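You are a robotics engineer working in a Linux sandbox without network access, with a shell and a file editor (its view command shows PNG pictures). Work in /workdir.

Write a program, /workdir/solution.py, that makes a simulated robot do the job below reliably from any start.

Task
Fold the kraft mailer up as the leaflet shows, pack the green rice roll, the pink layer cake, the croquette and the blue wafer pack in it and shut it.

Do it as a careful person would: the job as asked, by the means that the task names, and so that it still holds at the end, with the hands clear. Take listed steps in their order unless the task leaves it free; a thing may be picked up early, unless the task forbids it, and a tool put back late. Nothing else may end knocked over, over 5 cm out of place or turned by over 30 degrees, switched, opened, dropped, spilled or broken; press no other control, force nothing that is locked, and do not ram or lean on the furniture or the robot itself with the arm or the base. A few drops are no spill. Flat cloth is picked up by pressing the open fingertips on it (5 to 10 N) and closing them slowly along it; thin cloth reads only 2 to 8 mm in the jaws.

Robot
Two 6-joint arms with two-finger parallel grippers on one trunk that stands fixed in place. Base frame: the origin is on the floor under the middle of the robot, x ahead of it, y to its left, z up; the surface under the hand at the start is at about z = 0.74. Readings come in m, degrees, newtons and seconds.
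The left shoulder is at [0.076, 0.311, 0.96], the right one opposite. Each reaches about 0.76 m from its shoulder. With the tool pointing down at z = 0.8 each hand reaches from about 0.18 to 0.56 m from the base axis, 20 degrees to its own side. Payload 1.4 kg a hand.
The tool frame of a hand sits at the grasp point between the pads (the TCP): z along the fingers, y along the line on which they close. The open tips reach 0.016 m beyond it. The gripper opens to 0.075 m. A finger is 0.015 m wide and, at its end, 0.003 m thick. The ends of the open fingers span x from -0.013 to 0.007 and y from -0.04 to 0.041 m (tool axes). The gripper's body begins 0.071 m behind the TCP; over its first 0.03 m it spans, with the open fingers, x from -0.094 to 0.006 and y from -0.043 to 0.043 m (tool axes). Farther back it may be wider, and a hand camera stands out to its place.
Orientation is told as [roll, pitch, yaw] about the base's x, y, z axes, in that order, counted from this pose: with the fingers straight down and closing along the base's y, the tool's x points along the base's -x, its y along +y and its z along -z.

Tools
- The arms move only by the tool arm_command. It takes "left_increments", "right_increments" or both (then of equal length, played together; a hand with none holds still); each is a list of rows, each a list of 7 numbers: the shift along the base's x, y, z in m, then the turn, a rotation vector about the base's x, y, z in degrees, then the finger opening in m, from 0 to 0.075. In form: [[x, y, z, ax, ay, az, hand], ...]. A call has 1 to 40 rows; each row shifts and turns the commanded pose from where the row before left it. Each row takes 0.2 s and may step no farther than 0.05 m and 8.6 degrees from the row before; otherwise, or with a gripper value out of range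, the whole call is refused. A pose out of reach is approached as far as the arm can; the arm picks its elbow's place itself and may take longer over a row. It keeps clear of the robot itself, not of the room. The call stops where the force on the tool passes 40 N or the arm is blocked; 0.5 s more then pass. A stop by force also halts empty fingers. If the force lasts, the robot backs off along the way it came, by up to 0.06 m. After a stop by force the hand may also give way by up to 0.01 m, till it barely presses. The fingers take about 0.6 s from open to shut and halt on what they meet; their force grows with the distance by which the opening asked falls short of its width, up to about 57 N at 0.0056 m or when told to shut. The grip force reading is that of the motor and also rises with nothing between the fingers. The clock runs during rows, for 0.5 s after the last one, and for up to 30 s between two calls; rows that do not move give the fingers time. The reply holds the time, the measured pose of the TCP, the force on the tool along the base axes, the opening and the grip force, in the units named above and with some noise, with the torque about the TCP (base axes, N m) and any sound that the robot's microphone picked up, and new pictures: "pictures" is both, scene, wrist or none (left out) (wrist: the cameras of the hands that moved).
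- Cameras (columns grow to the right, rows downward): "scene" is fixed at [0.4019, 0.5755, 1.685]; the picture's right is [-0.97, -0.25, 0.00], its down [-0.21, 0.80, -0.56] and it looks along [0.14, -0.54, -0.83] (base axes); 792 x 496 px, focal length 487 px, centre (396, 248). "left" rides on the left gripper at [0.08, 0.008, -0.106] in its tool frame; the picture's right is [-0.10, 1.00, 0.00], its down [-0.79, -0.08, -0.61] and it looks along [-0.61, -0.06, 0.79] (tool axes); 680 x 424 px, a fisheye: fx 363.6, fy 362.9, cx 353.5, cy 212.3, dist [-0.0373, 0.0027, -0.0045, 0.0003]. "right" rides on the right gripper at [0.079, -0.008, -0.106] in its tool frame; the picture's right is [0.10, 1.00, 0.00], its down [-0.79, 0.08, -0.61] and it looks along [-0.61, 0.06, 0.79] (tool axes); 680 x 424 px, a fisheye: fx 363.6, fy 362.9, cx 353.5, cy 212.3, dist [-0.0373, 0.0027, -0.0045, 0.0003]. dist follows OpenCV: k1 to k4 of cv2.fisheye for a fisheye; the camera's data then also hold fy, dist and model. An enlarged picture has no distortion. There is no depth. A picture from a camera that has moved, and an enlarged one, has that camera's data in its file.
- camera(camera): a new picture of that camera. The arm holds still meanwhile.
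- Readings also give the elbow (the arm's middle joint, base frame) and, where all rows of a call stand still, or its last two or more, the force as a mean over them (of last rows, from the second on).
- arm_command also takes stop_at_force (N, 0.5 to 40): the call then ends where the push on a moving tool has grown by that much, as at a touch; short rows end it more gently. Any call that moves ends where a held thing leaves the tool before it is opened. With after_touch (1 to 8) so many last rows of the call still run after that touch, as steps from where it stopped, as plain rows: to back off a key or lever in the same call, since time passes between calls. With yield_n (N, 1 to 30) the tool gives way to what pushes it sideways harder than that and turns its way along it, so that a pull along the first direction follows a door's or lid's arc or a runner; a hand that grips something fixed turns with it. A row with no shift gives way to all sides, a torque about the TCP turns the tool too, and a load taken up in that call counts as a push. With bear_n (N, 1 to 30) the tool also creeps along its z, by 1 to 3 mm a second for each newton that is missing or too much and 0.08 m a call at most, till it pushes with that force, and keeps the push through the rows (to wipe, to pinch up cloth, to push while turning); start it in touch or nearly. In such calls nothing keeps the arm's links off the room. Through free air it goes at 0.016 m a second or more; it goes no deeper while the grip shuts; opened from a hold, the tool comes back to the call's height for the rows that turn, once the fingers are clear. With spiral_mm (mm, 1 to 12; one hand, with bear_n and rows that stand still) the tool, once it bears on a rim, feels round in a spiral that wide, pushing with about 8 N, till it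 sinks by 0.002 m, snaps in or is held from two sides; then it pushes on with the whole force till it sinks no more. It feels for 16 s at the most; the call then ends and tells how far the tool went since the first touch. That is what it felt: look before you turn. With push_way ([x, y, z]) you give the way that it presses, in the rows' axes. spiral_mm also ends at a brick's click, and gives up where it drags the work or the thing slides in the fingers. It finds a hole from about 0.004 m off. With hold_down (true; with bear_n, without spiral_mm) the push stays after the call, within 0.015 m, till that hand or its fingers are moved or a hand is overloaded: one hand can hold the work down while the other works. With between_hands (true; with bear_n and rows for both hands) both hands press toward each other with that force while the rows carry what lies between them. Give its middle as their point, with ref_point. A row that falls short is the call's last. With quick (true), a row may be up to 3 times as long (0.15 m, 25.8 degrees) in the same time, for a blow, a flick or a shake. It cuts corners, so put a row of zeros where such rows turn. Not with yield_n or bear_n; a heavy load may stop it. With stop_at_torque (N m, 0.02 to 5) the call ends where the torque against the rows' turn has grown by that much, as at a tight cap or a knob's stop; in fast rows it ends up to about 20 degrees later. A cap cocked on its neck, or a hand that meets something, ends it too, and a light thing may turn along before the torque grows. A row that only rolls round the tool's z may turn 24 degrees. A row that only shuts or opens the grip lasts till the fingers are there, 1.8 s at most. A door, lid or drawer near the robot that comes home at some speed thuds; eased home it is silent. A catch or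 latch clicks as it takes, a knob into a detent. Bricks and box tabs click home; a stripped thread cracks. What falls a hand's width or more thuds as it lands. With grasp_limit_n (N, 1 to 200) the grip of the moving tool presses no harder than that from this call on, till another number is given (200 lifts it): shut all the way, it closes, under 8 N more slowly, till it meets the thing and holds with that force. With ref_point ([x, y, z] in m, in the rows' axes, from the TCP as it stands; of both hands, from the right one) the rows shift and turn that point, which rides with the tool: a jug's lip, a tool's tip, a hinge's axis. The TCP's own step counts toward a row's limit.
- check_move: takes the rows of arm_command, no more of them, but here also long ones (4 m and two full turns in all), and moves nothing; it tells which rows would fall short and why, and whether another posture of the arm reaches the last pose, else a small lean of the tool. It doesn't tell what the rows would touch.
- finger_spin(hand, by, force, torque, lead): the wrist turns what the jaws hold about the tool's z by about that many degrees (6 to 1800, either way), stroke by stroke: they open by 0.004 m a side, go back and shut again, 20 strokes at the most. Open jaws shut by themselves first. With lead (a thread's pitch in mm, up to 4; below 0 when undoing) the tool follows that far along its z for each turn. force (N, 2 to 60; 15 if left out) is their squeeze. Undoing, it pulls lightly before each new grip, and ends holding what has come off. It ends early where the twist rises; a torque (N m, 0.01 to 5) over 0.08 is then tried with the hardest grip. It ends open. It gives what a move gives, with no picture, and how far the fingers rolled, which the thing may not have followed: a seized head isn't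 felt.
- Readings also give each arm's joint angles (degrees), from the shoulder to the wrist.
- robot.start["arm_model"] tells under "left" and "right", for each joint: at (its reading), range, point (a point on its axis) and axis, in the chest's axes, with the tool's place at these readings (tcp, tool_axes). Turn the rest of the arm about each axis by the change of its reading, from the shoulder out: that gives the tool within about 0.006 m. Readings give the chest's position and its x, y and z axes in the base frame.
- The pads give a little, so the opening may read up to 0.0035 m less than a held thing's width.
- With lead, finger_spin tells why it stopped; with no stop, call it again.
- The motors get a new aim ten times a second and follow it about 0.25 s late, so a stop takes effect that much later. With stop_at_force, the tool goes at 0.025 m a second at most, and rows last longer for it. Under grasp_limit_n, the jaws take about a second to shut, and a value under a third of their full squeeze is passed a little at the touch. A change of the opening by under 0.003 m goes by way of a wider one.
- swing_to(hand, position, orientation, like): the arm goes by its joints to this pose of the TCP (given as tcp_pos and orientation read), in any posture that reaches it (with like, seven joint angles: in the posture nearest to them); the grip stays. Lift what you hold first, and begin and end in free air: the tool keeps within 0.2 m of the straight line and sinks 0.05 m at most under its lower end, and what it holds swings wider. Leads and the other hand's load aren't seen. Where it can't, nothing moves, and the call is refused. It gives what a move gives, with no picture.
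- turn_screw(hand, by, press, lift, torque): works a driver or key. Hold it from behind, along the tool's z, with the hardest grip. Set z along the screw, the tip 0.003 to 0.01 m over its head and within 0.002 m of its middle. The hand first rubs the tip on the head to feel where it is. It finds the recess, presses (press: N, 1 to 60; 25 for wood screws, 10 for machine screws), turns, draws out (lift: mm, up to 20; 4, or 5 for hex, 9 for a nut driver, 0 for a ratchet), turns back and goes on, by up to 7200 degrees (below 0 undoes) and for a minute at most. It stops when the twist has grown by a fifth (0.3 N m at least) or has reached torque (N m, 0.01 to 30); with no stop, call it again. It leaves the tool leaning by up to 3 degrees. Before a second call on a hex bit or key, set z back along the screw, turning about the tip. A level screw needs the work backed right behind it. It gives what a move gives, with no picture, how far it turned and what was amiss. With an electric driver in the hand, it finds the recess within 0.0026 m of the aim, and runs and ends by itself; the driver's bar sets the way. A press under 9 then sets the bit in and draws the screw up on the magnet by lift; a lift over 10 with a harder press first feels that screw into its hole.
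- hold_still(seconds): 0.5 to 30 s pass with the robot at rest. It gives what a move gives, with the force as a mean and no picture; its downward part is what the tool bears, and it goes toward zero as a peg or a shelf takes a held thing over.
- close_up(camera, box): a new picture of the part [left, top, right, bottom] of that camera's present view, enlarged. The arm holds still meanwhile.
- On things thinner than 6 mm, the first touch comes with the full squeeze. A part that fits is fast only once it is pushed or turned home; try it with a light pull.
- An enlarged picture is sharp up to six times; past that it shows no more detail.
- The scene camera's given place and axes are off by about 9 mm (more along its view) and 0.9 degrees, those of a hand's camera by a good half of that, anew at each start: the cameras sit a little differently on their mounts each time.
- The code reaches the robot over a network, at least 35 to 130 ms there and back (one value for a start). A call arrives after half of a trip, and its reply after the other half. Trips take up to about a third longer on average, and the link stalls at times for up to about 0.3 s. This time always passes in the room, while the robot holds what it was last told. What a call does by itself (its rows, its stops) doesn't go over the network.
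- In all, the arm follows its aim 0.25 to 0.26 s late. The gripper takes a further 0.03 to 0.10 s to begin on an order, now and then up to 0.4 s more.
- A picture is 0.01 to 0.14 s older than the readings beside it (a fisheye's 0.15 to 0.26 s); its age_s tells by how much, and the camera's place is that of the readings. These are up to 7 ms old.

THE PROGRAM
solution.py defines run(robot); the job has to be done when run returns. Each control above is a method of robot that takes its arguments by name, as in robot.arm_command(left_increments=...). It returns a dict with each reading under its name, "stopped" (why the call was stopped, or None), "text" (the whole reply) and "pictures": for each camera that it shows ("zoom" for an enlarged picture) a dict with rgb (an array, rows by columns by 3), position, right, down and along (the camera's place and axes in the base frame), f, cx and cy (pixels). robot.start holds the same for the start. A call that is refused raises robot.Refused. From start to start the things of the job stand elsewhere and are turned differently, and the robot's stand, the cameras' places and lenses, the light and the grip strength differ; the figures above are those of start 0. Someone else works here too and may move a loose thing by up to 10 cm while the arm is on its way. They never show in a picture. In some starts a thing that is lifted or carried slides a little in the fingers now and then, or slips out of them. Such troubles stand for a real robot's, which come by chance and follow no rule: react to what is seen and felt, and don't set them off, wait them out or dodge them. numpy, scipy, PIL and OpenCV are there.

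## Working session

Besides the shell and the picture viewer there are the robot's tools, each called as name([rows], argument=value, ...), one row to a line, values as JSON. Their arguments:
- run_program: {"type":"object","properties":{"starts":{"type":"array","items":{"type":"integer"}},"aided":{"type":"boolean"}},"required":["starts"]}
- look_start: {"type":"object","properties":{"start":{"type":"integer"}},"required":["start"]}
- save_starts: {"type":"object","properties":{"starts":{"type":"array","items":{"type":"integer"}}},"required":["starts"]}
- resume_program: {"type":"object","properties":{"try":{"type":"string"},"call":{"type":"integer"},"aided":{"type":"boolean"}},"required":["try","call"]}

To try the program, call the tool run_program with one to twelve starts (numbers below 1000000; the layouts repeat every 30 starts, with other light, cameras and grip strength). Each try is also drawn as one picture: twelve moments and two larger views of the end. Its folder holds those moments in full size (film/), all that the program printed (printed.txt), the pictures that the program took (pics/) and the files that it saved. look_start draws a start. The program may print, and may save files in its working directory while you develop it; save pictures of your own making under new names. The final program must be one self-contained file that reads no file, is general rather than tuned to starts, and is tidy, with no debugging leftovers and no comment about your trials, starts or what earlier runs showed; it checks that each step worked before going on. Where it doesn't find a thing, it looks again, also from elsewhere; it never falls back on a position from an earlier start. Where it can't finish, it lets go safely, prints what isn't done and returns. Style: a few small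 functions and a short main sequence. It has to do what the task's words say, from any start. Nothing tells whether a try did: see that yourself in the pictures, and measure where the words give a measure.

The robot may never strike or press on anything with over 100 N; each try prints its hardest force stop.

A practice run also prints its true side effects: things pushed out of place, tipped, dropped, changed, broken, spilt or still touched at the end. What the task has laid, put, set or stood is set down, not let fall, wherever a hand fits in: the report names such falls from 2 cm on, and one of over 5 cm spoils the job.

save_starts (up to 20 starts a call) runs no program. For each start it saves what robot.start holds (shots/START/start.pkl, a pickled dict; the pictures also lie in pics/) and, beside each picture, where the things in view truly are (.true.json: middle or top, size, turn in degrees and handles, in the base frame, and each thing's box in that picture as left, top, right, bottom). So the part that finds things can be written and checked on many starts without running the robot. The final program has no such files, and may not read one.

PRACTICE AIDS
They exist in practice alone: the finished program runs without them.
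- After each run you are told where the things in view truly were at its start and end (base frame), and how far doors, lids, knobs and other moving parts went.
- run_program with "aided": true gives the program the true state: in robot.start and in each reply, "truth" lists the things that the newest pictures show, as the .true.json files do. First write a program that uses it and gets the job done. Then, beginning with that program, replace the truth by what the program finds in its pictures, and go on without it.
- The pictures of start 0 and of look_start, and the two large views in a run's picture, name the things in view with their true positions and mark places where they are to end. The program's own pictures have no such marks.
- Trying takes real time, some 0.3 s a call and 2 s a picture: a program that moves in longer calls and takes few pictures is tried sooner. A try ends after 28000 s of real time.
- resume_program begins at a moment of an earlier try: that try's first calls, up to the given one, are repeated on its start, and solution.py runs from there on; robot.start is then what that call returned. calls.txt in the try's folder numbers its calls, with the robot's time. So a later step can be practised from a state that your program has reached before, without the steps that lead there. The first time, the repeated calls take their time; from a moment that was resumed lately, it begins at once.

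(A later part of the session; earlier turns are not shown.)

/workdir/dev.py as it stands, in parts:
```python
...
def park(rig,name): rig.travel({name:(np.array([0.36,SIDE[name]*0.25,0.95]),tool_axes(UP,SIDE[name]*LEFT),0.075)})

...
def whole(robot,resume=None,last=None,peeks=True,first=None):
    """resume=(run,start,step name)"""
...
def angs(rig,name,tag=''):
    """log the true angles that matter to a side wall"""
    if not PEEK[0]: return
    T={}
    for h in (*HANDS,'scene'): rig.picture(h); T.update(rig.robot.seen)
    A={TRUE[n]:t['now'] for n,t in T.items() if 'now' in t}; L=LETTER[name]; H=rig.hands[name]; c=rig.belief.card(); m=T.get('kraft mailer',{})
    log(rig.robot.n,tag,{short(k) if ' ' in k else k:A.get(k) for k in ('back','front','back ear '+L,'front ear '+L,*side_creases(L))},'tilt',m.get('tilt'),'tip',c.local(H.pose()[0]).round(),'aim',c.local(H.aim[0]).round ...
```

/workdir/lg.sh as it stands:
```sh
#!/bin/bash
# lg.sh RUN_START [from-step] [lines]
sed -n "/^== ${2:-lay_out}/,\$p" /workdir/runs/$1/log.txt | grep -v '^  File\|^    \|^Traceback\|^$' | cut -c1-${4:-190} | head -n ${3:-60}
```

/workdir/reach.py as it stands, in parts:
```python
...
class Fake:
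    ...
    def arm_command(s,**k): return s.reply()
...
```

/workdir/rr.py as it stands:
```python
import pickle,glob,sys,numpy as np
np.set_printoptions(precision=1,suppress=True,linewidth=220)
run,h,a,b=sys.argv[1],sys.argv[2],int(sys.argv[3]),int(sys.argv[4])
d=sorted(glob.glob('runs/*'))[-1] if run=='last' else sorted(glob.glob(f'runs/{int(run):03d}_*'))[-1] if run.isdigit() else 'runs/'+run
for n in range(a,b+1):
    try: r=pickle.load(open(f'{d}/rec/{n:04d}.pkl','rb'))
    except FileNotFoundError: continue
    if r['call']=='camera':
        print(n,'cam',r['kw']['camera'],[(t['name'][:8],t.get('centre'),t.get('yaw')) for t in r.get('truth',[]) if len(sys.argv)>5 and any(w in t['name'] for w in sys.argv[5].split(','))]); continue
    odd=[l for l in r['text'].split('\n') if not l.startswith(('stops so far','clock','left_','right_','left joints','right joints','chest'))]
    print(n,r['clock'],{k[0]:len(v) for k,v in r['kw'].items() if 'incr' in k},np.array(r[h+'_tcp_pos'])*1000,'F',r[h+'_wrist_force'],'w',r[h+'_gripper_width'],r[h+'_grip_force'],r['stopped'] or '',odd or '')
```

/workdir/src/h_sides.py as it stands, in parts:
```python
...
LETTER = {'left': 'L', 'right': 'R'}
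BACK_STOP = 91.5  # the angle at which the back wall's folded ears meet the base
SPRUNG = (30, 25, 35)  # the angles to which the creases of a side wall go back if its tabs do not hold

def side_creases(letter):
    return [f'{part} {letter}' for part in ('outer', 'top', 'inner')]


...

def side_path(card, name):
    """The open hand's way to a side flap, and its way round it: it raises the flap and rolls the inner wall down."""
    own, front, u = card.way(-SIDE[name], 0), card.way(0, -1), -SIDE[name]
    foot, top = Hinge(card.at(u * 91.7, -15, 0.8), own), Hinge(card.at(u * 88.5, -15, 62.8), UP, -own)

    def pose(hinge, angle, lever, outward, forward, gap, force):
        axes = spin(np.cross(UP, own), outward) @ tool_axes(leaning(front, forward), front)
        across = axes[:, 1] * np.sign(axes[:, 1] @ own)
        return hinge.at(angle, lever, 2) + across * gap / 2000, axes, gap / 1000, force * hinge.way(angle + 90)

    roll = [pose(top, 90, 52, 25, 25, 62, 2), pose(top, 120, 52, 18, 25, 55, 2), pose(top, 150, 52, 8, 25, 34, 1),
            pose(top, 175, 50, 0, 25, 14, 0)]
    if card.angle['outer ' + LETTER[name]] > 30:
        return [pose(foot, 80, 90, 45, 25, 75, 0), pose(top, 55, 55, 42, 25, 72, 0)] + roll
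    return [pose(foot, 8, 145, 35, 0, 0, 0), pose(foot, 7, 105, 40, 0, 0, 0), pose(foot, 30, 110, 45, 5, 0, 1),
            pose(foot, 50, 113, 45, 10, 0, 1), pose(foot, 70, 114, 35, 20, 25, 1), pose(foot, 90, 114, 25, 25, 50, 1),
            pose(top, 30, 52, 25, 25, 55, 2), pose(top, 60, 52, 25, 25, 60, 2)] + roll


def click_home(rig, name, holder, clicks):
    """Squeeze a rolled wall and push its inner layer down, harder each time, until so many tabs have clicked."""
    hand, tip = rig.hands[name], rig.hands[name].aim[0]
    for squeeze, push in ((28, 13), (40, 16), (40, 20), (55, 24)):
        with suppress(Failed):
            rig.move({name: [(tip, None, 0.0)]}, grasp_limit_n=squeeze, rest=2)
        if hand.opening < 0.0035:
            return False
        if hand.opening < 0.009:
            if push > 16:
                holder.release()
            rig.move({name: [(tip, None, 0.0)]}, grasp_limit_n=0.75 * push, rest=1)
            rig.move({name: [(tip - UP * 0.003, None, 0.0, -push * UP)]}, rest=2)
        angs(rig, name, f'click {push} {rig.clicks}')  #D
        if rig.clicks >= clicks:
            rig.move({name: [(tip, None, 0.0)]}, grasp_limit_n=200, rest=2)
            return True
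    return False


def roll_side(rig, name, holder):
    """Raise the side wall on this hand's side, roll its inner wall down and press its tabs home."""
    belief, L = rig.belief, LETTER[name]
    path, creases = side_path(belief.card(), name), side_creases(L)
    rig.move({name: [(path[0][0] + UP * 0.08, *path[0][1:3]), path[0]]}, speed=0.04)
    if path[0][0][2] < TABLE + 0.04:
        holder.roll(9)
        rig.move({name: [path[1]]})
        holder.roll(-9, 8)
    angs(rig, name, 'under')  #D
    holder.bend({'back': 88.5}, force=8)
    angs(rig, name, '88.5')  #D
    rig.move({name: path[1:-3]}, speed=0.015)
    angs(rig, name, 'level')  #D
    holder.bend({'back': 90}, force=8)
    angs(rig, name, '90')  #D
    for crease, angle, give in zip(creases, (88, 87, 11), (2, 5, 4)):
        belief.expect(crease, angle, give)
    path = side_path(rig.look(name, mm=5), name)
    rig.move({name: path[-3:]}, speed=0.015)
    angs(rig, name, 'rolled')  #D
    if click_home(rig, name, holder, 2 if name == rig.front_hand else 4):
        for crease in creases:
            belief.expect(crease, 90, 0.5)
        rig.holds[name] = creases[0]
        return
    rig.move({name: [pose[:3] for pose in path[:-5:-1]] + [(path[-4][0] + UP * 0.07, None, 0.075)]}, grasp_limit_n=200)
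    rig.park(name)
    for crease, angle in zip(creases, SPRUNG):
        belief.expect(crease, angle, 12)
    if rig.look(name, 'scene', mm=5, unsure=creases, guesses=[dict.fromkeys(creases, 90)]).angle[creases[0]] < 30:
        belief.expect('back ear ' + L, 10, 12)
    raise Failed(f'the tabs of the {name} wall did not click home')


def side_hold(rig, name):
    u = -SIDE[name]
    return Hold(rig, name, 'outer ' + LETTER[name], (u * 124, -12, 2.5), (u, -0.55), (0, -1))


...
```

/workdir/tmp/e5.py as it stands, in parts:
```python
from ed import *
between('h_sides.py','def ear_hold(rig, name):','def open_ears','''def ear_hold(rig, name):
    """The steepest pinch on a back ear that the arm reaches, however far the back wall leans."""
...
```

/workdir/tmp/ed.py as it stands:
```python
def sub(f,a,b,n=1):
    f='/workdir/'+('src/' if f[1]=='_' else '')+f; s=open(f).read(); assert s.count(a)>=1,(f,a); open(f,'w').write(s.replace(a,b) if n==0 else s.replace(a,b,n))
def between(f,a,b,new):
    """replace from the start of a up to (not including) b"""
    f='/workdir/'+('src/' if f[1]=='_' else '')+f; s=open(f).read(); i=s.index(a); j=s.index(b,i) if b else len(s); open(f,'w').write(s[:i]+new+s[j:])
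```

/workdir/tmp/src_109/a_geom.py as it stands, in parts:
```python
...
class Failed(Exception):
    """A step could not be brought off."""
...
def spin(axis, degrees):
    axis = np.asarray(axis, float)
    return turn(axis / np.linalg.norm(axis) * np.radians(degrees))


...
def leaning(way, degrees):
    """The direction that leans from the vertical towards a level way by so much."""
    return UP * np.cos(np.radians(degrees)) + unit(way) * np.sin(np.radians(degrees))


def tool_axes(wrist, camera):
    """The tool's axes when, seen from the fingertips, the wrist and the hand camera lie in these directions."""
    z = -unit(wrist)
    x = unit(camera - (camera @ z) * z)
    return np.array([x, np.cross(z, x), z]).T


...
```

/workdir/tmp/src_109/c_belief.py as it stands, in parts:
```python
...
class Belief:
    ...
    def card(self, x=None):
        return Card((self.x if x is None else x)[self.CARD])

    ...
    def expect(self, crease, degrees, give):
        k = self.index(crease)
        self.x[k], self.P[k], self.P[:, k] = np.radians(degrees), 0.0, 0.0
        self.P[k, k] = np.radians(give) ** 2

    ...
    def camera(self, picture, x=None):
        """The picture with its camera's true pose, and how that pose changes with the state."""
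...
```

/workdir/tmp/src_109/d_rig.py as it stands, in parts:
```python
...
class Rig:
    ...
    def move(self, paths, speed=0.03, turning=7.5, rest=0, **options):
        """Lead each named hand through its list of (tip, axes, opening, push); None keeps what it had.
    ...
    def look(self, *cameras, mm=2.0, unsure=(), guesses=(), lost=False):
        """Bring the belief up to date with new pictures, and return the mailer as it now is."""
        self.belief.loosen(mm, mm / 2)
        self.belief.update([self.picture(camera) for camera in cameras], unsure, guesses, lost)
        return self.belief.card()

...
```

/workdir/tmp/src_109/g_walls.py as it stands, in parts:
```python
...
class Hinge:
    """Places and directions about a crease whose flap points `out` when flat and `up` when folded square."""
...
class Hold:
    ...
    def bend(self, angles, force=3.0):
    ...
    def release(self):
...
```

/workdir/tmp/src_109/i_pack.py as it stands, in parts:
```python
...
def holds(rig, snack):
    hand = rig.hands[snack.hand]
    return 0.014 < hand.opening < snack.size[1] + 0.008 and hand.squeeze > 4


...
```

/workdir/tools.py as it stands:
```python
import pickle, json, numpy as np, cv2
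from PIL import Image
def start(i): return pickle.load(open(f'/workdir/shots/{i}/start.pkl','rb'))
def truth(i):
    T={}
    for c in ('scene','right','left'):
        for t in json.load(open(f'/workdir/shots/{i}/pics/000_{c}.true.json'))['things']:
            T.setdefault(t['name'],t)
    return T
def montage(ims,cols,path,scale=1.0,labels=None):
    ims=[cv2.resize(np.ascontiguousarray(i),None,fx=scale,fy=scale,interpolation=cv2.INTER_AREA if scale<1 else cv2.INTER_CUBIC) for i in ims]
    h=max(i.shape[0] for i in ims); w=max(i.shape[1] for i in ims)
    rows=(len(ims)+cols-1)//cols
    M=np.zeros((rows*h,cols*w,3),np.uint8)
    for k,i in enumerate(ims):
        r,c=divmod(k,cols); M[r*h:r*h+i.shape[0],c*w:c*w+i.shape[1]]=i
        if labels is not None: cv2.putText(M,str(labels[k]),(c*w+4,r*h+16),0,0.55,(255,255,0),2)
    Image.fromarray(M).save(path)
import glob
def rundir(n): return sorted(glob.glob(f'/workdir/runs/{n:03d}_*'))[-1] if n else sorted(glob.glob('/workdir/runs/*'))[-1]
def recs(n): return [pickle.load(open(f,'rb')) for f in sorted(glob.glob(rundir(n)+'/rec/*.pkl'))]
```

resume_program(try="109_start96", call=203, aided=true)

```text
start 96: the program ran to its end; ended at 385 s after 28 calls; force stops 1, the hardest at 40 N; side effects: order box is still touched; order box right back ear is still touched; order box left side is still touched; order box left inner is still touched; picture: runs/113_start96/film.png
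truly, at the start (base frame, m): kraft mailer middle [0.43, 0.037, 0.741], turned -122.0 degrees; green rice roll middle [0.466, 0.374, 0.754], turned -94.0 degrees; kraft mailer inside top [0.433, 0.035, 0.742], turned -122.0 degrees; pink layer cake middle [0.545, 0.362, 0.754], turned -103.0 degrees; croquette middle [0.362, -0.321, 0.754], turned -151.0 degrees; blue wafer pack middle [0.405, -0.388, 0.753], turned -142.0 degrees; kraft mailer right inner wall middle [0.331, -0.125, 0.741], turned to 0.0 degrees (shut 90.0, open 0.0); kraft mailer right wall top middle [0.348, -0.097, 0.741], turned to 0.0 degrees (shut 90.0, open 0.0); kraft mailer right outer wall middle [0.365, -0.068, 0.741], turned to -0.0 degrees (shut 90.0, open 0.0); kraft mailer right front ear middle [0.295, -0.016, 0.741], turned to -0.0 degrees (shut 90.0, open 0.0); kraft mailer right back ear middle [0.444, -0.107, 0.741], turned to 0.0 degrees (shut 90.0, open 0.0); kraft mailer right lid wing middle [0.526, -0.148, 0.741], turned to 0.0 degrees (shut 90.0, open 0.0); kraft mailer front wall middle [0.354, 0.083, 0.741], turned to 0.0 degrees (shut 90.0, open 0.0); kraft mailer back wall middle [0.506, -0.01, 0.741], turned to -0.0 degrees (shut 90.0, open 0.0); snack tray middle [0.383, -0.355, 0.745], turned -148.0 degrees; kraft mailer lid middle [0.58, -0.056, 0.741], turned to -0.0 degrees (shut 90.0, open 0.0)
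truly, at the end (base frame, m): kraft mailer middle [0.433, -0.006, 0.741], turned -82.0 degrees; green rice roll middle [0.466, 0.374, 0.754], turned -94.0 degrees; pink layer cake middle [0.545, 0.362, 0.754], turned -103.0 degrees; croquette middle [0.362, -0.321, 0.754], turned -151.0 degrees; blue wafer pack middle [0.405, -0.388, 0.753], turned -142.0 degrees; kraft mailer right back ear middle [0.476, -0.088, 0.77], turned to 95.7 degrees (shut 90.0, open 0.0); kraft mailer left outer wall middle [0.42, 0.085, 0.772], turned to 90.1 degrees (shut 90.0, open 0.0); kraft mailer left inner wall middle [0.421, 0.08, 0.774], turned to 107.0 degrees (shut 90.0, open 0.0); kraft mailer left front ear middle [0.389, 0.078, 0.77], turned to 89.6 degrees (shut 90.0, open 0.0); kraft mailer left wall top middle [0.42, 0.082, 0.804], turned to 73.3 degrees (shut 90.0, open 0.0); kraft mailer right front ear middle [0.414, -0.097, 0.77], turned to 93.6 degrees (shut 90.0, open 0.0); kraft mailer right outer wall middle [0.45, -0.128, 0.741], turned to 0.5 degrees (shut 90.0, open 0.0); kraft mailer right wall top middle [0.455, -0.161, 0.742], turned to 0.0 degrees (shut 90.0, open 0.0); kraft mailer right lid wing middle [0.503, -0.104, 0.861], turned to 0.7 degrees (shut 90.0, open 0.0); kraft mailer back wall middle [0.49, 0.002, 0.772], turned to 91.3 degrees (shut 90.0, open 0.0); kraft mailer front wall middle [0.376, -0.014, 0.772], turned to 91.2 degrees (shut 90.0, open 0.0)
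truly, parts that move: kraft mailer right inner wall turns from 90 (shut) to 0 (open) degrees: 0 at the start, 0 to 0 on the way, 0 at the end; kraft mailer right wall top turns from 90 (shut) to 0 (open) degrees: 0 at the start, 0 to 0 on the way, 0 at the end; kraft mailer right outer wall turns from 90 (shut) to 0 (open) degrees: -0 at the start, -0 to 0.6 on the way, 0.5 at the end; kraft mailer right front ear turns from 90 (shut) to 0 (open) degrees: -0 at the start, -0 to 93.8 on the way, 93.6 at the end; kraft mailer right back ear turns from 90 (shut) to 0 (open) degrees: 0 at the start, 0 to 95.9 on the way, 95.7 at the end; kraft mailer right lid wing turns from 90 (shut) to 0 (open) degrees: 0 at the start, 0 to 0.7 on the way, 0.7 at the end; kraft mailer front wall turns from 90 (shut) to 0 (open) degrees: 0 at the start, 0 to 91.2 on the way, 91.2 at the end; kraft mailer back wall turns from 90 (shut) to 0 (open) degrees: -0 at the start, -0 to 91.3 on the way, 91.3 at the end
{'grasp_limit_n': 40} [404.5  72.6 777.5] [-0.1, -0.6, 1.3] 0.0056 51.6 71.4 108.8 
{'grasp_limit_n': 40} [400.8  72.9 768.1] [-3.4, 1.6, 27.6] 0.0056 51.7 71.4 108.8 
{'grasp_limit_n': 24} [401.   73.  768.1] [-4.2, 2.7, 28.4] 0.0058 28.1 71.7 108.5 
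{'grasp_limit_n': 20} [401.7  73.  768.1] [-3.7, 1.4, 26.7] 0.0058 21.9 72.4 107.8 
{'grasp_limit_n': 16} [403.5  72.2 760.1] [-0.6, 0.5, 21.2] 0.0063 16.5 72.4 107.9 
{'grasp_limit_n': 13} [403.7  72.1 759.4] [-0.6, 0.6, 20.8] 0.0061 15.6 72.9 107.4 
{'grasp_limit_n': 10} [403.4  72.7 758.4] [-1.5, 0.8, 20.0] 0.0062 10.6 73.0 107.2 
{'grasp_limit_n': 40} [403.4  73.1 758.3] [-2.6, 2.1, 20.5] 0.0054 52.1 73.0 107.3 
{'grasp_limit_n': 40} [407.   72.  761.8] [0.1, 0.1, 3.9] 0.0054 51.8 73.2 107.1 
{'grasp_limit_n': 28} [406.9  71.7 761.8] [0.6, 1.2, 4.9] 0.0059 27.1 73.3 107.0 
{'grasp_limit_n': 24} [406.9  71.7 761.8] [-0.3, 0.4, 6.1] 0.0059 27.7 73.3 107.0 
{'grasp_limit_n': 20} [406.9  71.6 761.9] [0.0, 0.5, 5.8] 0.006 21.6 73.3 107.0 
{'grasp_limit_n': 16} [407.1  71.9 761.9] [0.7, -0.1, 5.3] 0.0057 15.8 73.3 107.0 
{'grasp_limit_n': 13} [407.1  71.9 761.9] [0.6, -0.3, 5.4] 0.0057 15.3 73.3 107.0
```

```bash
cd /workdir; cat > solution.py <<'F'
import sys,pickle; sys.path.insert(0,'/workdir')
from dev import *
def run(robot):
    def cmd(rows,**k):
        r=robot.arm_command(right_increments=[list(map(float,x)) for x in rows],pictures='none',**k)
        T={t['name'][13:]:t.get('now') for t in robot.camera(camera='right')['truth']}
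        print(k,np.round(np.array(r['right_tcp_pos'])*1000,1),r['right_wrist_force'],r['right_gripper_width'],r['right_grip_force'],T.get('right outer wall'),T.get('right wall top'),T.get('right inner wall'),'CLICK' if 'click' in r['text'] else '')
        return r['right_gripper_width']
    z=lambda w,dz=0:[[0,0,dz,0,0,0,w],[0]*6+[w]]
    w=cmd(z(0),grasp_limit_n=28)
    for k in range(6):
        cmd(z(w+0.004,-0.008*(k==3)),grasp_limit_n=200)
        w=cmd(z(0),grasp_limit_n=28 if k<2 else 200)
        if w<0.009: return
F
```

```text
(no output)
```

resume_program(try="109_start91", call=231, aided=true)

```text
start 91: the program ran to its end; ended at 430 s after 6 calls; force stops 0; side effects: order box left back ear is still touched; order box right side is still touched; order box right inner is still touched; picture: runs/114_start91/film.png
truly, at the start (base frame, m): kraft mailer middle [0.5, -0.096, 0.741], turned 49.0 degrees; green rice roll middle [0.456, 0.337, 0.754], turned 56.0 degrees; kraft mailer inside top [0.497, -0.093, 0.742], turned 49.0 degrees; pink layer cake middle [0.393, 0.386, 0.754], turned 47.0 degrees; croquette middle [0.48, -0.408, 0.754], turned -115.0 degrees; blue wafer pack middle [0.555, -0.438, 0.753], turned -106.0 degrees; kraft mailer tuck flap middle [0.304, 0.077, 0.741], turned to -0.0 degrees (shut 90.0, open 0.0); kraft mailer lid middle [0.368, 0.021, 0.741], turned to -0.0 degrees (shut 90.0, open 0.0); kraft mailer right lid wing middle [0.437, 0.102, 0.741], turned to 0.0 degrees (shut 90.0, open 0.0); kraft mailer left lid wing middle [0.296, -0.058, 0.741], turned to 0.0 degrees (shut 90.0, open 0.0); kraft mailer left back ear middle [0.359, -0.124, 0.741], turned to 0.0 degrees (shut 90.0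, open 0.0); kraft mailer left inner wall middle [0.375, -0.238, 0.741], turned to 0.0 degrees (shut 90.0, open 0.0); kraft mailer left wall top middle [0.397, -0.213, 0.741], turned to 0.0 degrees (shut 90.0, open 0.0); kraft mailer back wall middle [0.434, -0.037, 0.741], turned to -0.0 degrees (shut 90.0, open 0.0); kraft mailer left outer wall middle [0.419, -0.188, 0.741], turned to -0.0 degrees (shut 90.0, open 0.0); kraft mailer right back ear middle [0.511, 0.049, 0.741], turned to 0.0 degrees (shut 90.0, open 0.0)
truly, at the end (base frame, m): kraft mailer middle [0.408, 0.007, 0.741], turned -94.0 degrees; green rice roll middle [0.456, 0.337, 0.754], turned 56.0 degrees; kraft mailer inside top [0.412, 0.007, 0.742], turned -94.0 degrees; croquette middle [0.48, -0.408, 0.754], turned -115.0 degrees; blue wafer pack middle [0.555, -0.438, 0.753], turned -106.0 degrees; kraft mailer right front ear middle [0.369, -0.08, 0.77], turned to 89.8 degrees (shut 90.0, open 0.0); kraft mailer left back ear middle [0.446, 0.092, 0.77], turned to 93.5 degrees (shut 90.0, open 0.0); kraft mailer right inner wall middle [0.401, -0.08, 0.774], turned to 108.3 degrees (shut 90.0, open 0.0); kraft mailer right outer wall middle [0.401, -0.084, 0.772], turned to 90.3 degrees (shut 90.0, open 0.0); kraft mailer right wall top middle [0.401, -0.082, 0.804], turned to 71.9 degrees (shut 90.0, open 0.0); kraft mailer right back ear middle [0.433, -0.085, 0.77], turned to 89.8 degrees (shut 90.0, open 0.0); kraft mailer left front ear middle [0.382, 0.097, 0.77], turned to 93.6 degrees (shut 90.0, open 0.0); kraft mailer left outer wall middle [0.417, 0.13, 0.741], turned to 0.6 degrees (shut 90.0, open 0.0); kraft mailer left wall top middle [0.419, 0.163, 0.742], turned to -0.0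 degrees (shut 90.0, open 0.0); kraft mailer left lid wing middle [0.471, 0.11, 0.861], turned to 0.5 degrees (shut 90.0, open 0.0); kraft mailer back wall middle [0.465, 0.003, 0.772], turned to 91.3 degrees (shut 90.0, open 0.0)
truly, parts that move: kraft mailer tuck flap turns from 90 (shut) to 0 (open) degrees: -0 at the start, -0 to -0 on the way, -0 at the end; kraft mailer lid turns from 90 (shut) to 0 (open) degrees: -0 at the start, -0 to 0.1 on the way, 0.1 at the end; kraft mailer right lid wing turns from 90 (shut) to 0 (open) degrees: 0 at the start, 0 to 0.6 on the way, 0.6 at the end; kraft mailer left lid wing turns from 90 (shut) to 0 (open) degrees: 0 at the start, 0 to 0.5 on the way, 0.5 at the end; kraft mailer left back ear turns from 90 (shut) to 0 (open) degrees: 0 at the start, 0 to 101.2 on the way, 93.5 at the end; kraft mailer left inner wall turns from 90 (shut) to 0 (open) degrees: 0 at the start, -0.1 to 0 on the way, -0.1 at the end; kraft mailer left wall top turns from 90 (shut) to 0 (open) degrees: 0 at the start, 0 to 0 on the way, -0 at the end; kraft mailer back wall turns from 90 (shut) to 0 (open) degrees: -0 at the start, -0 to 91.9 on the way, 91.3 at the end
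{'grasp_limit_n': 28} [384.1 -81.8 771.6] [-2.3, -4.0, 2.2] 0.0166 28.6 89.4 96.9 68.5 
{'grasp_limit_n': 200} [384.  -83.1 769.2] [-0.3, 0.4, 0.8] 0.0209 0.1 89.4 96.6 67.7 
{'grasp_limit_n': 28} [383.5 -86.8 769.2] [2.3, 2.5, -0.5] 0.0064 13.1 90.3 71.9 108.3
```

```bash
cd /workdir/tmp; python - <<'E'
from ed import *
sub('h_sides.py',"""    roll = [pose(top, 90, 52, 25, 25, 62, 2), pose(top, 120, 52, 18, 25, 55, 2), pose(top, 150, 52, 8, 25, 34, 1),
            pose(top, 175, 50, 0, 25, 14, 0)]
""","""    roll = [pose(top, 90, 41, 25, 25, 51, 2.5), pose(top, 120, 45, 18, 25, 49, 2.5), pose(top, 150, 51, 8, 25, 34, 1.5),
            pose(top, 175, 52, 0, 25, 16, 0)]
""")
sub('h_sides.py',"""pose(top, 30, 52, 25, 25, 55, 2), pose(top, 60, 52, 25, 25, 60, 2)] + roll""","""pose(top, 30, 47, 25, 25, 51, 2), pose(top, 60, 43, 25, 25, 51, 2.5)] + roll""")
between('h_sides.py','def click_home','def roll_side','''def squeeze_flat(rig, name, tip, force):
    """Squeeze a rolled wall, with a new grip where its tabs wedge on the base. Returns whether it is then flat."""
    hand = rig.hands[name]
    for _ in range(3):
        with suppress(Failed):
            rig.move({name: [(tip, None, 0.0)]}, grasp_limit_n=force, rest=2)
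        if hand.opening < 0.009:
            break
        rig.move({name: [(tip, None, hand.opening + 0.004)]}, grasp_limit_n=200, rest=1)
    return 0.0035 < hand.opening < 0.009


def click_home(rig, name, holder, clicks):
    """Push the inner layer of a rolled wall down, harder each time, until so many tabs have clicked."""
    tip = rig.hands[name].aim[0]
    for squeeze, push in ((28, 15), (40, 19), (40, 23), (55, 26)):
        if squeeze_flat(rig, name, tip, squeeze):
            if push > 20:
                holder.release()
            rig.move({name: [(tip, None, 0.0)]}, grasp_limit_n=0.65 * push, rest=1)
            rig.move({name: [(tip - UP * 0.003, None, 0.0, -push * UP)]}, rest=2)
        angs(rig, name, f'click {push} {rig.clicks}')  #D
        if rig.clicks >= clicks:
            rig.move({name: [(tip, None, 0.0)]}, grasp_limit_n=200, rest=2)
            return True
    return False


''')
for t in ("    angs(rig, name, 'under')  #D\n","    angs(rig, name, '88.5')  #D\n","    angs(rig, name, 'level')  #D\n","    angs(rig, name, '90')  #D\n"): sub('h_sides.py',t,'')
E
cd ..; cat > solution.py <<'F'
import sys; sys.path.insert(0,'/workdir')
from dev import *
import dev
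def once(rig,step):
    try: step(rig)
    except Failed as e: return e
dev.attempt=once
def run(robot): whole(robot,(109,int(os.getcwd().split('start')[-1]),'first_side'),'second_side')
F
```

```text
(no output)
```

resume_program(try="109_start96", call=182, aided=true)

```text
start 96: the program ran to its end; ended at 427 s after 74 calls; force stops 0; side effects: order box left side is still touched; order box left inner is still touched; picture: runs/115_start96/film.png
truly, at the start (base frame, m): kraft mailer middle [0.43, 0.037, 0.741], turned -122.0 degrees; green rice roll middle [0.466, 0.374, 0.754], turned -94.0 degrees; kraft mailer inside top [0.433, 0.035, 0.742], turned -122.0 degrees; pink layer cake middle [0.545, 0.362, 0.754], turned -103.0 degrees; croquette middle [0.362, -0.321, 0.754], turned -151.0 degrees; blue wafer pack middle [0.405, -0.388, 0.753], turned -142.0 degrees; kraft mailer right inner wall middle [0.331, -0.125, 0.741], turned to 0.0 degrees (shut 90.0, open 0.0); kraft mailer right wall top middle [0.348, -0.097, 0.741], turned to 0.0 degrees (shut 90.0, open 0.0); kraft mailer right outer wall middle [0.365, -0.068, 0.741], turned to -0.0 degrees (shut 90.0, open 0.0); kraft mailer right front ear middle [0.295, -0.016, 0.741], turned to -0.0 degrees (shut 90.0, open 0.0); kraft mailer right back ear middle [0.444, -0.107, 0.741], turned to 0.0 degrees (shut 90.0, open 0.0); kraft mailer right lid wing middle [0.526, -0.148, 0.741], turned to 0.0 degrees (shut 90.0, open 0.0); kraft mailer front wall middle [0.354, 0.083, 0.741], turned to 0.0 degrees (shut 90.0, open 0.0); kraft mailer back wall middle [0.506, -0.01, 0.741], turned to -0.0 degrees (shut 90.0, open 0.0); snack tray middle [0.383, -0.355, 0.745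], turned -148.0 degrees; kraft mailer lid middle [0.58, -0.056, 0.741], turned to -0.0 degrees (shut 90.0, open 0.0)
truly, at the end (base frame, m): kraft mailer middle [0.426, 0.0, 0.741], turned -81.0 degrees; green rice roll middle [0.466, 0.374, 0.754], turned -94.0 degrees; kraft mailer inside top [0.43, 0.001, 0.742], turned -81.0 degrees; pink layer cake middle [0.545, 0.362, 0.754], turned -103.0 degrees; croquette middle [0.362, -0.321, 0.754], turned -151.0 degrees; blue wafer pack middle [0.405, -0.388, 0.753], turned -142.0 degrees; kraft mailer left outer wall middle [0.412, 0.091, 0.772], turned to 90.1 degrees (shut 90.0, open 0.0); kraft mailer left inner wall middle [0.412, 0.086, 0.773], turned to 92.4 degrees (shut 90.0, open 0.0); kraft mailer left front ear middle [0.379, 0.083, 0.771], turned to 89.7 degrees (shut 90.0, open 0.0); kraft mailer left wall top middle [0.412, 0.088, 0.803], turned to 88.1 degrees (shut 90.0, open 0.0); kraft mailer front wall middle [0.368, -0.009, 0.772], turned to 88.2 degrees (shut 90.0, open 0.0); kraft mailer back wall middle [0.483, 0.009, 0.772], turned to 91.1 degrees (shut 90.0, open 0.0); kraft mailer left lid wing middle [0.466, 0.114, 0.861], turned to -0.3 degrees (shut 90.0, open 0.0); kraft mailer lid middle [0.482, 0.009, 0.86], turned to -0.9 degrees (shut 90.0, open 0.0); kraft mailer right inner wall middle [0.44, -0.086, 0.773], turned to 90.4 degrees (shut 90.0, open 0.0); kraft mailer right outer wall middle [0.44, -0.091, 0.772], turned to 89.6 degrees (shut 90.0, open 0.0)
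truly, parts that move: kraft mailer right inner wall turns from 90 (shut) to 0 (open) degrees: 0 at the start, -0.1 to 107.2 on the way, 90.4 at the end; kraft mailer right wall top turns from 90 (shut) to 0 (open) degrees: 0 at the start, -0.1 to 98.2 on the way, 89.9 at the end; kraft mailer right outer wall turns from 90 (shut) to 0 (open) degrees: -0 at the start, -0 to 90.1 on the way, 89.6 at the end; kraft mailer right front ear turns from 90 (shut) to 0 (open) degrees: -0 at the start, -0 to 95.9 on the way, 89.5 at the end; kraft mailer right back ear turns from 90 (shut) to 0 (open) degrees: 0 at the start, 0 to 101.2 on the way, 89.5 at the end; kraft mailer right lid wing turns from 90 (shut) to 0 (open) degrees: 0 at the start, 0 to 0.7 on the way, 0.5 at the end; kraft mailer front wall turns from 90 (shut) to 0 (open) degrees: 0 at the start, 0 to 91.2 on the way, 88.2 at the end; kraft mailer back wall turns from 90 (shut) to 0 (open) degrees: -0 at the start, -0 to 91.8 on the way, 91.1 at the end
DONE
```

```bash
cd /workdir; ./lg.sh 115_start96 first_side 30 220
```

```text
== first_side 182
185 r119 1.00 E(431,4,-87) T-E(8,-1,-1) beR 101/90
take right back ear R [ 1.3 -0.3  0.8]
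192 l122 0.99 E(428,9,-87) T-E(11,-6,-1) tilt1 back 92/93 beR 90/90
201 l83 0.97 E(425,1,-81) T-E(6,-3,-1) tilt1 oL 87/87 tL 81/87 iL 13/11 beR 95/90
206 rolled {'back': 91.3, 'front': 91.2, 'beL': 90.8, 'feL': 90.7, 'oL': 89.3, 'tL': 84.8, 'iL': 84.8} tilt 0 tip [-85. -11.  15.] aim [-90. -15.  11.] F [-2. -2.  1.] w 15.6
213 click 15 0 {'back': 91.3, 'front': 91.2, 'beL': None, 'feL': 89.7, 'oL': 90.2, 'tL': 74.2, 'iL': 106.0} tilt 0 tip [-88. -11.   4.] aim [-90. -15.   8.] F [ 1.  0. 15.] w 6.2
220 click 19 0 {'back': 91.3, 'front': 91.2, 'beL': None, 'feL': 89.6, 'oL': 90.0, 'tL': 76.9, 'iL': 103.4} tilt 0 tip [-88. -13.   2.] aim [-90. -15.   8.] F [-3. -2. 17.] w 6.3
  ! 224  heard: click, click
228 click 23 2 {'back': 91.2, 'front': 91.2, 'beL': None, 'feL': 89.7, 'oL': 90.2, 'tL': 87.6, 'iL': 92.8} tilt 0 tip [-90. -16.  -0.] aim [-90. -15.   8.] F [-0. -0. 19.] w 6.3
== second_side 230
232 r139 0.99 E(417,-3,-82) T-E(7,-1,0) tilt1 feL 90/94 oL 90/90 tL 88/90 iL 93/90 feR 80/89
241 r76 1.00 E(415,2,-80) T-E(9,-1,-2) feR 91/87 oR 88/88 tR 96/87 iR 10/11
246 rolled {'back': 91.1, 'front': 88.4, 'beR': 89.5, 'feR': 89.5, 'oR': 89.4, 'tR': 97.4, 'iR': 68.0} tilt 0 tip [ 83. -12.  17.] aim [ 90. -15.  11.] F [ 1. -2.  4.] w 17.9
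  ! 249  heard: click, click
253 click 15 4 {'back': 91.1, 'front': 88.2, 'beR': None, 'feR': 89.6, 'oR': 90.1, 'tR': 90.0, 'iR': 90.4} tilt 0 tip [ 89. -12.   3.] aim [ 90. -15.   8.] F [ 1. -0. 14.] w 6.0
== end 256
```

```bash
cd /workdir; python rr.py 109_start91 right 259 277 | cut -c1-170; echo;  python rr.py 109_start96 left 240 255 | cut -c1-170; python - <<'E'
from tools import *
fs=['runs/109_start91/ov/0264_right.jpg','runs/109_start91/ov/0277_right.jpg','runs/109_start96/ov/0245_left.jpg','runs/109_start96/ov/0255_left.jpg']
montage([np.array(Image.open(f).convert('RGB')) for f in fs],2,'/workdir/tmp/v.png',0.9,[f[9:] for f in fs])
E
```

```text
259 472.9 {'r': 18} [ 363.3 -135.1  809.1] F [1.3, -2.2, 3.1] w 0.0748 0.0  
260 474.7 {'l': 6} [ 363.8 -134.9  809. ] F [1.1, -0.5, 2.4] w 0.0748 0.1  
261 476.9 {'r': 8} [372.  -68.7 796.7] F [1.5, -0.5, -1.5] w 0.0625 0.1  
262 478.7 {'l': 6} [372.  -68.5 796.7] F [-1.2, -2.1, 0.4] w 0.0625 0.2  
263 479.7 {} [372.1 -68.4 796.7] F [-0.2, -2.4, 0.2] w 0.0625 0.1  
264 cam right []
265 481.7 {'r': 6} [386.9 -58.  794. ] F [-6.8, -9.5, 9.9] w 0.0476 45.1  
266 487.7 {'r': 3} [387.8 -62.  791.5] F [-6.2, -4.2, 13.6] w 0.0369 21.5  
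267 489.3 {'r': 3} [387.9 -63.5 791. ] F [-3.0, -0.4, 13.3] w 0.031 28.0  
268 491.4 {'r': 3} [385.9 -72.4 777.3] F [-2.3, 1.1, 2.8] w 0.0094 1.8  
269 492.6 {'r': 3} [385.8 -73.8 777. ] F [0.3, 1.5, 5.0] w 0.005 35.7  
270 495.2 {'l': 9} [385.8 -74.1 776.9] F [-0.1, 0.2, 6.8] w 0.005 35.3  
271 496.1 {'r': 2} [385.8 -74.1 776.9] F [-1.2, 0.1, 5.4] w 0.0055 17.2  
272 498.1 {'r': 7} [382.3 -77.4 767.1] F [-4.7, -1.5, 28.7] w 0.0059 19.3  
273 501.2 {'r': 13} [383.6 -64.3 872.5] F [1.3, 2.3, -2.5] w 0.0746 0.3  
274 505.0 {'r': 16} [ 344.  -243.8  970. ] F [2.6, 1.3, -1.2] w 0.0746 0.1  
275 506.1 {} [ 344.5 -244.3  970. ] F [0.5, -0.2, -0.2] w 0.0746 0.0  
276 cam right []
277 cam scene []

240 429.2 {'l': 18} [388.7 107.8 821.7] F [0.5, 0.1, 3.1] w 0.0747 0.0  
241 431.0 {'r': 6} [388.3 106.5 821.5] F [0.4, 0.4, 1.8] w 0.0747 0.0  
242 433.2 {'l': 8} [395.8  31.7 807.6] F [0.0, 1.7, 1.5] w 0.0618 0.0  
243 435.0 {'r': 6} [395.8  31.4 807.8] F [-2.4, 1.9, 0.6] w 0.0618 0.3  
244 436.0 {} [395.9  31.4 807.8] F [-1.0, 2.9, 0.7] w 0.0618 0.7  
245 cam left []
246 438.0 {'l': 6} [408.   17.5 806.9] F [-7.3, 8.6, 10.0] w 0.0548 49.1  
247 439.2 {'l': 3} [408.   17.9 804.8] F [-5.2, 5.1, 9.0] w 0.055 27.7  
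248 440.4 {'l': 3} [408.1  18.  802.6] F [-3.5, 3.8, 7.4] w 0.0552 41.1  
249 441.5 {'l': 3} [408.1  18.4 800.6] F [-2.1, 3.1, 6.3] w 0.0552 40.2  
250 442.7 {'l': 3} [408.1  18.2 799.2] F [-1.8, 1.4, 5.6] w 0.0549 51.0  
251 445.1 {'l': 9} [398.3  34.6 889.2] F [1.2, 0.0, -2.2] w 0.0745 0.0  
252 448.9 {'l': 16} [366.6 222.4 972.3] F [0.8, -0.6, -0.7] w 0.0745 0.1  
253 449.9 {} [366.7 222.3 972.2] F [-0.6, -0.5, -1.0] w 0.0745 0.1  
254 cam left []
255 cam scene []
```

View /workdir/tmp/v.png

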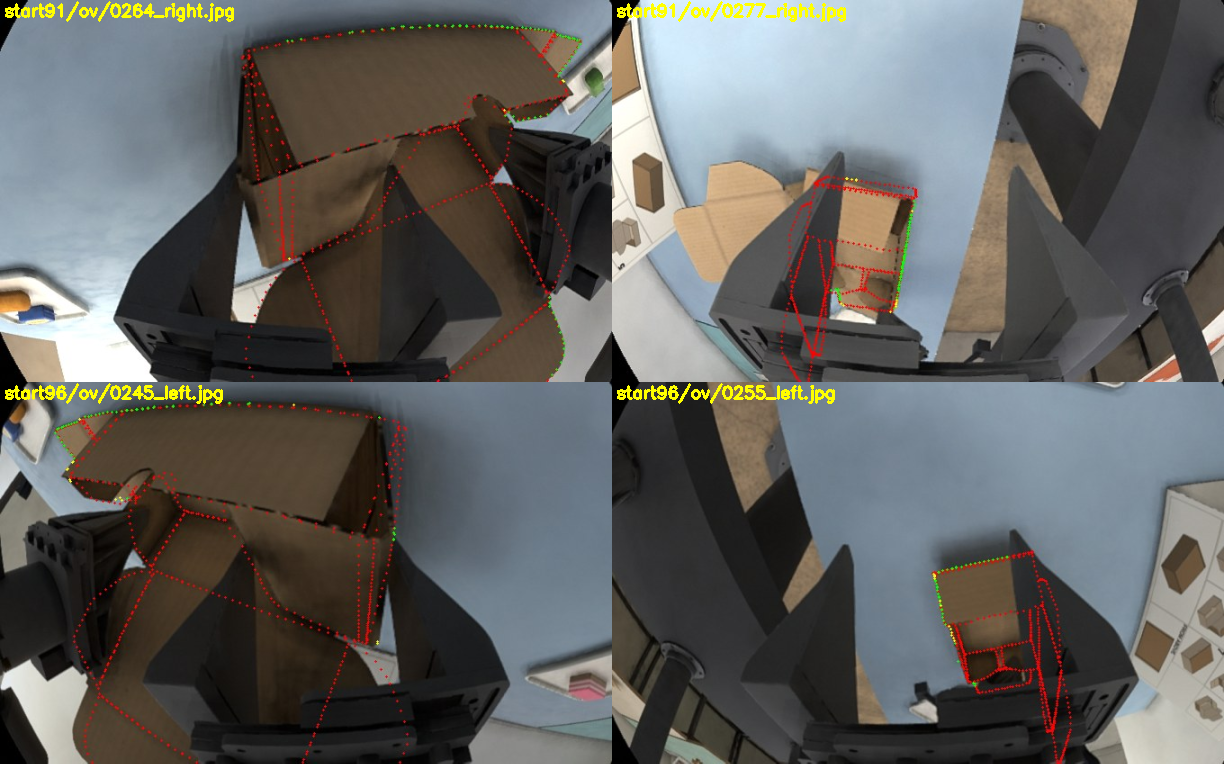

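```bash
cd /workdir/tmp; python - <<'E'
from ed import *
between('h_sides.py','def side_path','def squeeze_flat','''def side_path(card, name):
    """The open hand's way that raises a side flap and lays it level over the box, and the way that rolls it down.

    The roll begins close to the wall's top, so that the first crease of the top bends as far as the second.
    """
    own, front, u = card.way(-SIDE[name], 0), card.way(0, -1), -SIDE[name]
    foot, top = Hinge(card.at(u * 91.7, -15, 0.8), own), Hinge(card.at(u * 88.5, -15, 62.8), UP, -own)

    def pose(hinge, angle, lever, outward, forward, gap, force, inward=0.0):
        axes = spin(np.cross(UP, own), outward) @ tool_axes(leaning(front, forward), front)
        across = axes[:, 1] * np.sign(axes[:, 1] @ own)
        return hinge.at(angle, lever, 2) + across * gap / 2000, axes, gap / 1000, force * hinge.way(angle + 90) - inward * own

    if card.angle['outer ' + LETTER[name]] > 30:
        rise = [pose(foot, 80, 90, 45, 25, 75, 0), pose(top, 55, 58, 42, 25, 72, 0, 4), pose(top, 88, 47, 25, 25, 55, 0, 3)]
    else:
        rise = [pose(foot, 8, 145, 35, 0, 0, 0), pose(foot, 7, 105, 40, 0, 0, 0), pose(foot, 30, 110, 45, 5, 0, 1),
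                pose(foot, 50, 113, 45, 10, 0, 1), pose(foot, 70, 114, 35, 20, 25, 1), pose(foot, 90, 114, 25, 25, 50, 1),
                pose(top, 30, 48, 25, 25, 52, 2), pose(top, 60, 45, 25, 25, 53, 2), pose(top, 90, 45, 25, 25, 55, 2)]
    return rise, [pose(top, 90, 22, 25, 25, 30, 3), pose(top, 120, 22, 18, 25, 28, 5), pose(top, 135, 36, 12, 25, 34, 3),
                  pose(top, 150, 50, 8, 25, 34, 1.5), pose(top, 175, 52, 0, 25, 16, 0)]


''')
between('h_sides.py','def roll_side','def side_hold','''def roll_side(rig, name, holder):
    """Raise the side wall on this hand's side, roll its inner wall down and press its tabs home."""
    belief, L = rig.belief, LETTER[name]
    rise, creases = side_path(belief.card(), name)[0], side_creases(L)
    rig.move({name: [(rise[0][0] + UP * 0.08, *rise[0][1:3]), rise[0]]}, speed=0.04)
    if rise[0][0][2] < TABLE + 0.04:
        holder.roll(9)
        rig.move({name: [rise[1]]})
        holder.roll(-9, 8)
    holder.bend({'back': 88.5}, force=8)
    rig.move({name: rise[1:]}, speed=0.015)
    holder.bend({'back': 90}, force=8)
    for crease, angle, give in zip(creases, (88, 87, 11), (2, 5, 4)):
        belief.expect(crease, angle, give)
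    rise, roll = side_path(rig.look(name, mm=5), name)
    rig.move({name: roll[:2]}, speed=0.015)  #D
    angs(rig, name, 'short')  #D
    roll = roll[2:]  #D
    rig.move({name: roll}, speed=0.015)
    angs(rig, name, 'rolled')  #D
    if click_home(rig, name, holder, 2 if name == rig.front_hand else 4):
        for crease in creases:
            belief.expect(crease, 90, 0.5)
        rig.holds[name] = creases[0]
        return
    rig.move({name: [pose[:3] for pose in (roll[-2], *rise[:0:-1])] + [(rise[1][0] + UP * 0.07, None, 0.075)]}, grasp_limit_n=200)
    rig.park(name)
    for crease, angle in zip(creases, SPRUNG):
        belief.expect(crease, angle, 12)
    if rig.look(name, 'scene', mm=5, unsure=creases, guesses=[dict.fromkeys(creases, 90)]).angle[creases[0]] < 30:
        belief.expect('back ear ' + L, 10, 12)
    raise Failed(f'the tabs of the {name} wall did not click home')


''')
sub('h_sides.py','SPRUNG = (30, 25, 35)','SPRUNG = (48, 45, 55)')
E
cd ..; grep -n SPRUNG src/*.py
```

```text
src/h_sides.py:7:SPRUNG = (48, 45, 55)  # the angles to which the creases of a side wall go back if its tabs do not hold
src/h_sides.py:116:    for crease, angle in zip(creases, SPRUNG):
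src/k_main.py:25:    guesses = [dict(zip(side_creases(side), angles)) for side in unrolled for angles in (SPRUNG, (90, 90, 90))]
```

resume_program(try="109_start96", call=182, aided=true)

```text
start 96: the program ran to its end; ended at 439 s after 90 calls; force stops 0; side effects: order box left side is still touched; order box left inner is still touched; picture: runs/116_start96/film.png
truly, at the start (base frame, m): kraft mailer middle [0.43, 0.037, 0.741], turned -122.0 degrees; green rice roll middle [0.466, 0.374, 0.754], turned -94.0 degrees; kraft mailer inside top [0.433, 0.035, 0.742], turned -122.0 degrees; pink layer cake middle [0.545, 0.362, 0.754], turned -103.0 degrees; croquette middle [0.362, -0.321, 0.754], turned -151.0 degrees; blue wafer pack middle [0.405, -0.388, 0.753], turned -142.0 degrees; kraft mailer right inner wall middle [0.331, -0.125, 0.741], turned to 0.0 degrees (shut 90.0, open 0.0); kraft mailer right wall top middle [0.348, -0.097, 0.741], turned to 0.0 degrees (shut 90.0, open 0.0); kraft mailer right outer wall middle [0.365, -0.068, 0.741], turned to -0.0 degrees (shut 90.0, open 0.0); kraft mailer right front ear middle [0.295, -0.016, 0.741], turned to -0.0 degrees (shut 90.0, open 0.0); kraft mailer right back ear middle [0.444, -0.107, 0.741], turned to 0.0 degrees (shut 90.0, open 0.0); kraft mailer right lid wing middle [0.526, -0.148, 0.741], turned to 0.0 degrees (shut 90.0, open 0.0); kraft mailer front wall middle [0.354, 0.083, 0.741], turned to 0.0 degrees (shut 90.0, open 0.0); kraft mailer back wall middle [0.506, -0.01, 0.741], turned to -0.0 degrees (shut 90.0, open 0.0); snack tray middle [0.383, -0.355, 0.745], turned -148.0 degrees; kraft mailer lid middle [0.58, -0.056, 0.741], turned to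 -0.0 degrees (shut 90.0, open 0.0)
truly, at the end (base frame, m): kraft mailer middle [0.426, -0.001, 0.741], turned -82.0 degrees; green rice roll middle [0.466, 0.374, 0.754], turned -94.0 degrees; kraft mailer inside top [0.43, 0.0, 0.742], turned -82.0 degrees; pink layer cake middle [0.545, 0.362, 0.754], turned -103.0 degrees; croquette middle [0.362, -0.321, 0.754], turned -151.0 degrees; blue wafer pack middle [0.405, -0.388, 0.753], turned -142.0 degrees; kraft mailer left outer wall middle [0.412, 0.09, 0.772], turned to 90.3 degrees (shut 90.0, open 0.0); kraft mailer left inner wall middle [0.413, 0.085, 0.772], turned to 90.9 degrees (shut 90.0, open 0.0); kraft mailer left front ear middle [0.38, 0.083, 0.771], turned to 89.8 degrees (shut 90.0, open 0.0); kraft mailer left wall top middle [0.413, 0.087, 0.803], turned to 89.6 degrees (shut 90.0, open 0.0); kraft mailer front wall middle [0.368, -0.01, 0.772], turned to 89.0 degrees (shut 90.0, open 0.0); kraft mailer back wall middle [0.483, 0.007, 0.772], turned to 91.1 degrees (shut 90.0, open 0.0); kraft mailer left lid wing middle [0.466, 0.113, 0.861], turned to 0.3 degrees (shut 90.0, open 0.0); kraft mailer lid middle [0.482, 0.007, 0.86], turned to -0.9 degrees (shut 90.0, open 0.0); kraft mailer right inner wall middle [0.439, -0.087, 0.773], turned to 91.9 degrees (shut 90.0, open 0.0); kraft mailer right outer wall middle [0.439, -0.092, 0.772], turned to 89.6 degrees (shut 90.0, open 0.0)
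truly, parts that move: kraft mailer right inner wall turns from 90 (shut) to 0 (open) degrees: 0 at the start, -0.1 to 98.4 on the way, 91.9 at the end; kraft mailer right wall top turns from 90 (shut) to 0 (open) degrees: 0 at the start, -0.1 to 101.7 on the way, 88.4 at the end; kraft mailer right outer wall turns from 90 (shut) to 0 (open) degrees: -0 at the start, -0 to 90.3 on the way, 89.6 at the end; kraft mailer right front ear turns from 90 (shut) to 0 (open) degrees: -0 at the start, -0 to 96.7 on the way, 89.5 at the end; kraft mailer right back ear turns from 90 (shut) to 0 (open) degrees: 0 at the start, 0 to 101.2 on the way, 94.6 at the end; kraft mailer right lid wing turns from 90 (shut) to 0 (open) degrees: 0 at the start, 0 to 0.7 on the way, 0.4 at the end; kraft mailer front wall turns from 90 (shut) to 0 (open) degrees: 0 at the start, 0 to 91.2 on the way, 89 at the end; kraft mailer back wall turns from 90 (shut) to 0 (open) degrees: -0 at the start, -0 to 91.8 on the way, 91.1 at the end
DONE
```

```bash
cd /workdir; ./lg.sh 116_start96 first_side 30 220
```

```text
== first_side 182
185 r119 1.00 E(431,3,-87) T-E(8,-0,-1) beR 101/90
take right back ear R [ 2.  -0.   2.2]
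192 l133 0.98 E(428,9,-88) T-E(11,-7,-0) tilt1 back 92/93 beR 90/90
201 l57 0.98 E(426,0,-82) T-E(6,-2,0) tilt1 oL 90/88 tL 71/87 iL 18/11 beR 95/90
206 short {'back': 91.3, 'front': None, 'beL': 100.9, 'feL': 94.2, 'oL': 89.1, 'tL': 84.1, 'iL': 37.1} tilt 0 tip [-83. -12.  47.] aim [-82. -15.  49.] F [-2. -1.  4.] w 28.0
211 rolled {'back': 91.3, 'front': 91.2, 'beL': None, 'feL': 89.8, 'oL': 89.4, 'tL': 99.4, 'iL': 65.3} tilt 0 tip [-83. -10.  16.] aim [-90. -15.  11.] F [-3. -2.  3.] w 18.1
222 click 15 0 {'back': 91.3, 'front': 91.2, 'beL': None, 'feL': 89.8, 'oL': 90.3, 'tL': 75.5, 'iL': 104.8} tilt 0 tip [-88. -11.   9.] aim [-90. -15.   8.] F [-2. -3. 17.] w 6.1
229 click 19 0 {'back': 91.3, 'front': 91.2, 'beL': None, 'feL': 89.7, 'oL': 90.2, 'tL': 79.8, 'iL': 100.5} tilt 0 tip [-88. -11.   6.] aim [-90. -15.   8.] F [-1. -1. 18.] w 6.3
  ! 233  heard: click, click
237 click 23 2 {'back': 91.2, 'front': 91.2, 'beL': None, 'feL': 89.6, 'oL': 90.0, 'tL': 88.9, 'iL': 91.5} tilt 0 tip [-88. -15.   1.] aim [-90. -15.   8.] F [-0. -0. 21.] w 6.3
== second_side 239
241 r137 0.98 E(417,-5,-83) T-E(6,-1,-0) tilt1 feL 90/94 tL 89/90 iL 91/90 feR 82/89
250 r131 1.00 E(413,0,-81) T-E(11,-1,-1) tilt1 feR 91/87 oR 88/89 tR 96/87 iR 11/11
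255 short {'back': 91.1, 'front': 89.0, 'beR': 94.6, 'feR': 90.7, 'oR': 90.3, 'tR': 101.7, 'iR': 37.9} tilt 1 tip [ 88. -19.  43.] aim [ 82. -15.  49.] F [ 0. -1.  2.] w 27.9
260 rolled {'back': 91.1, 'front': 89.0, 'beR': None, 'feR': 89.5, 'oR': 89.4, 'tR': 99.2, 'iR': 65.6} tilt 1 tip [ 84. -12.  17.] aim [ 90. -15.  11.] F [ 1. -2.  4.] w 18.1
  ! 265  heard: click, click
269 click 15 4 {'back': 91.1, 'front': 89.0, 'beR': None, 'feR': 89.6, 'oR': 90.0, 'tR': 88.3, 'iR': 92.1} tilt 0 tip [ 90. -15.   7.] aim [ 90. -15.   8.] F [ 0. -3. 17.] w 5.9
== end 272
```

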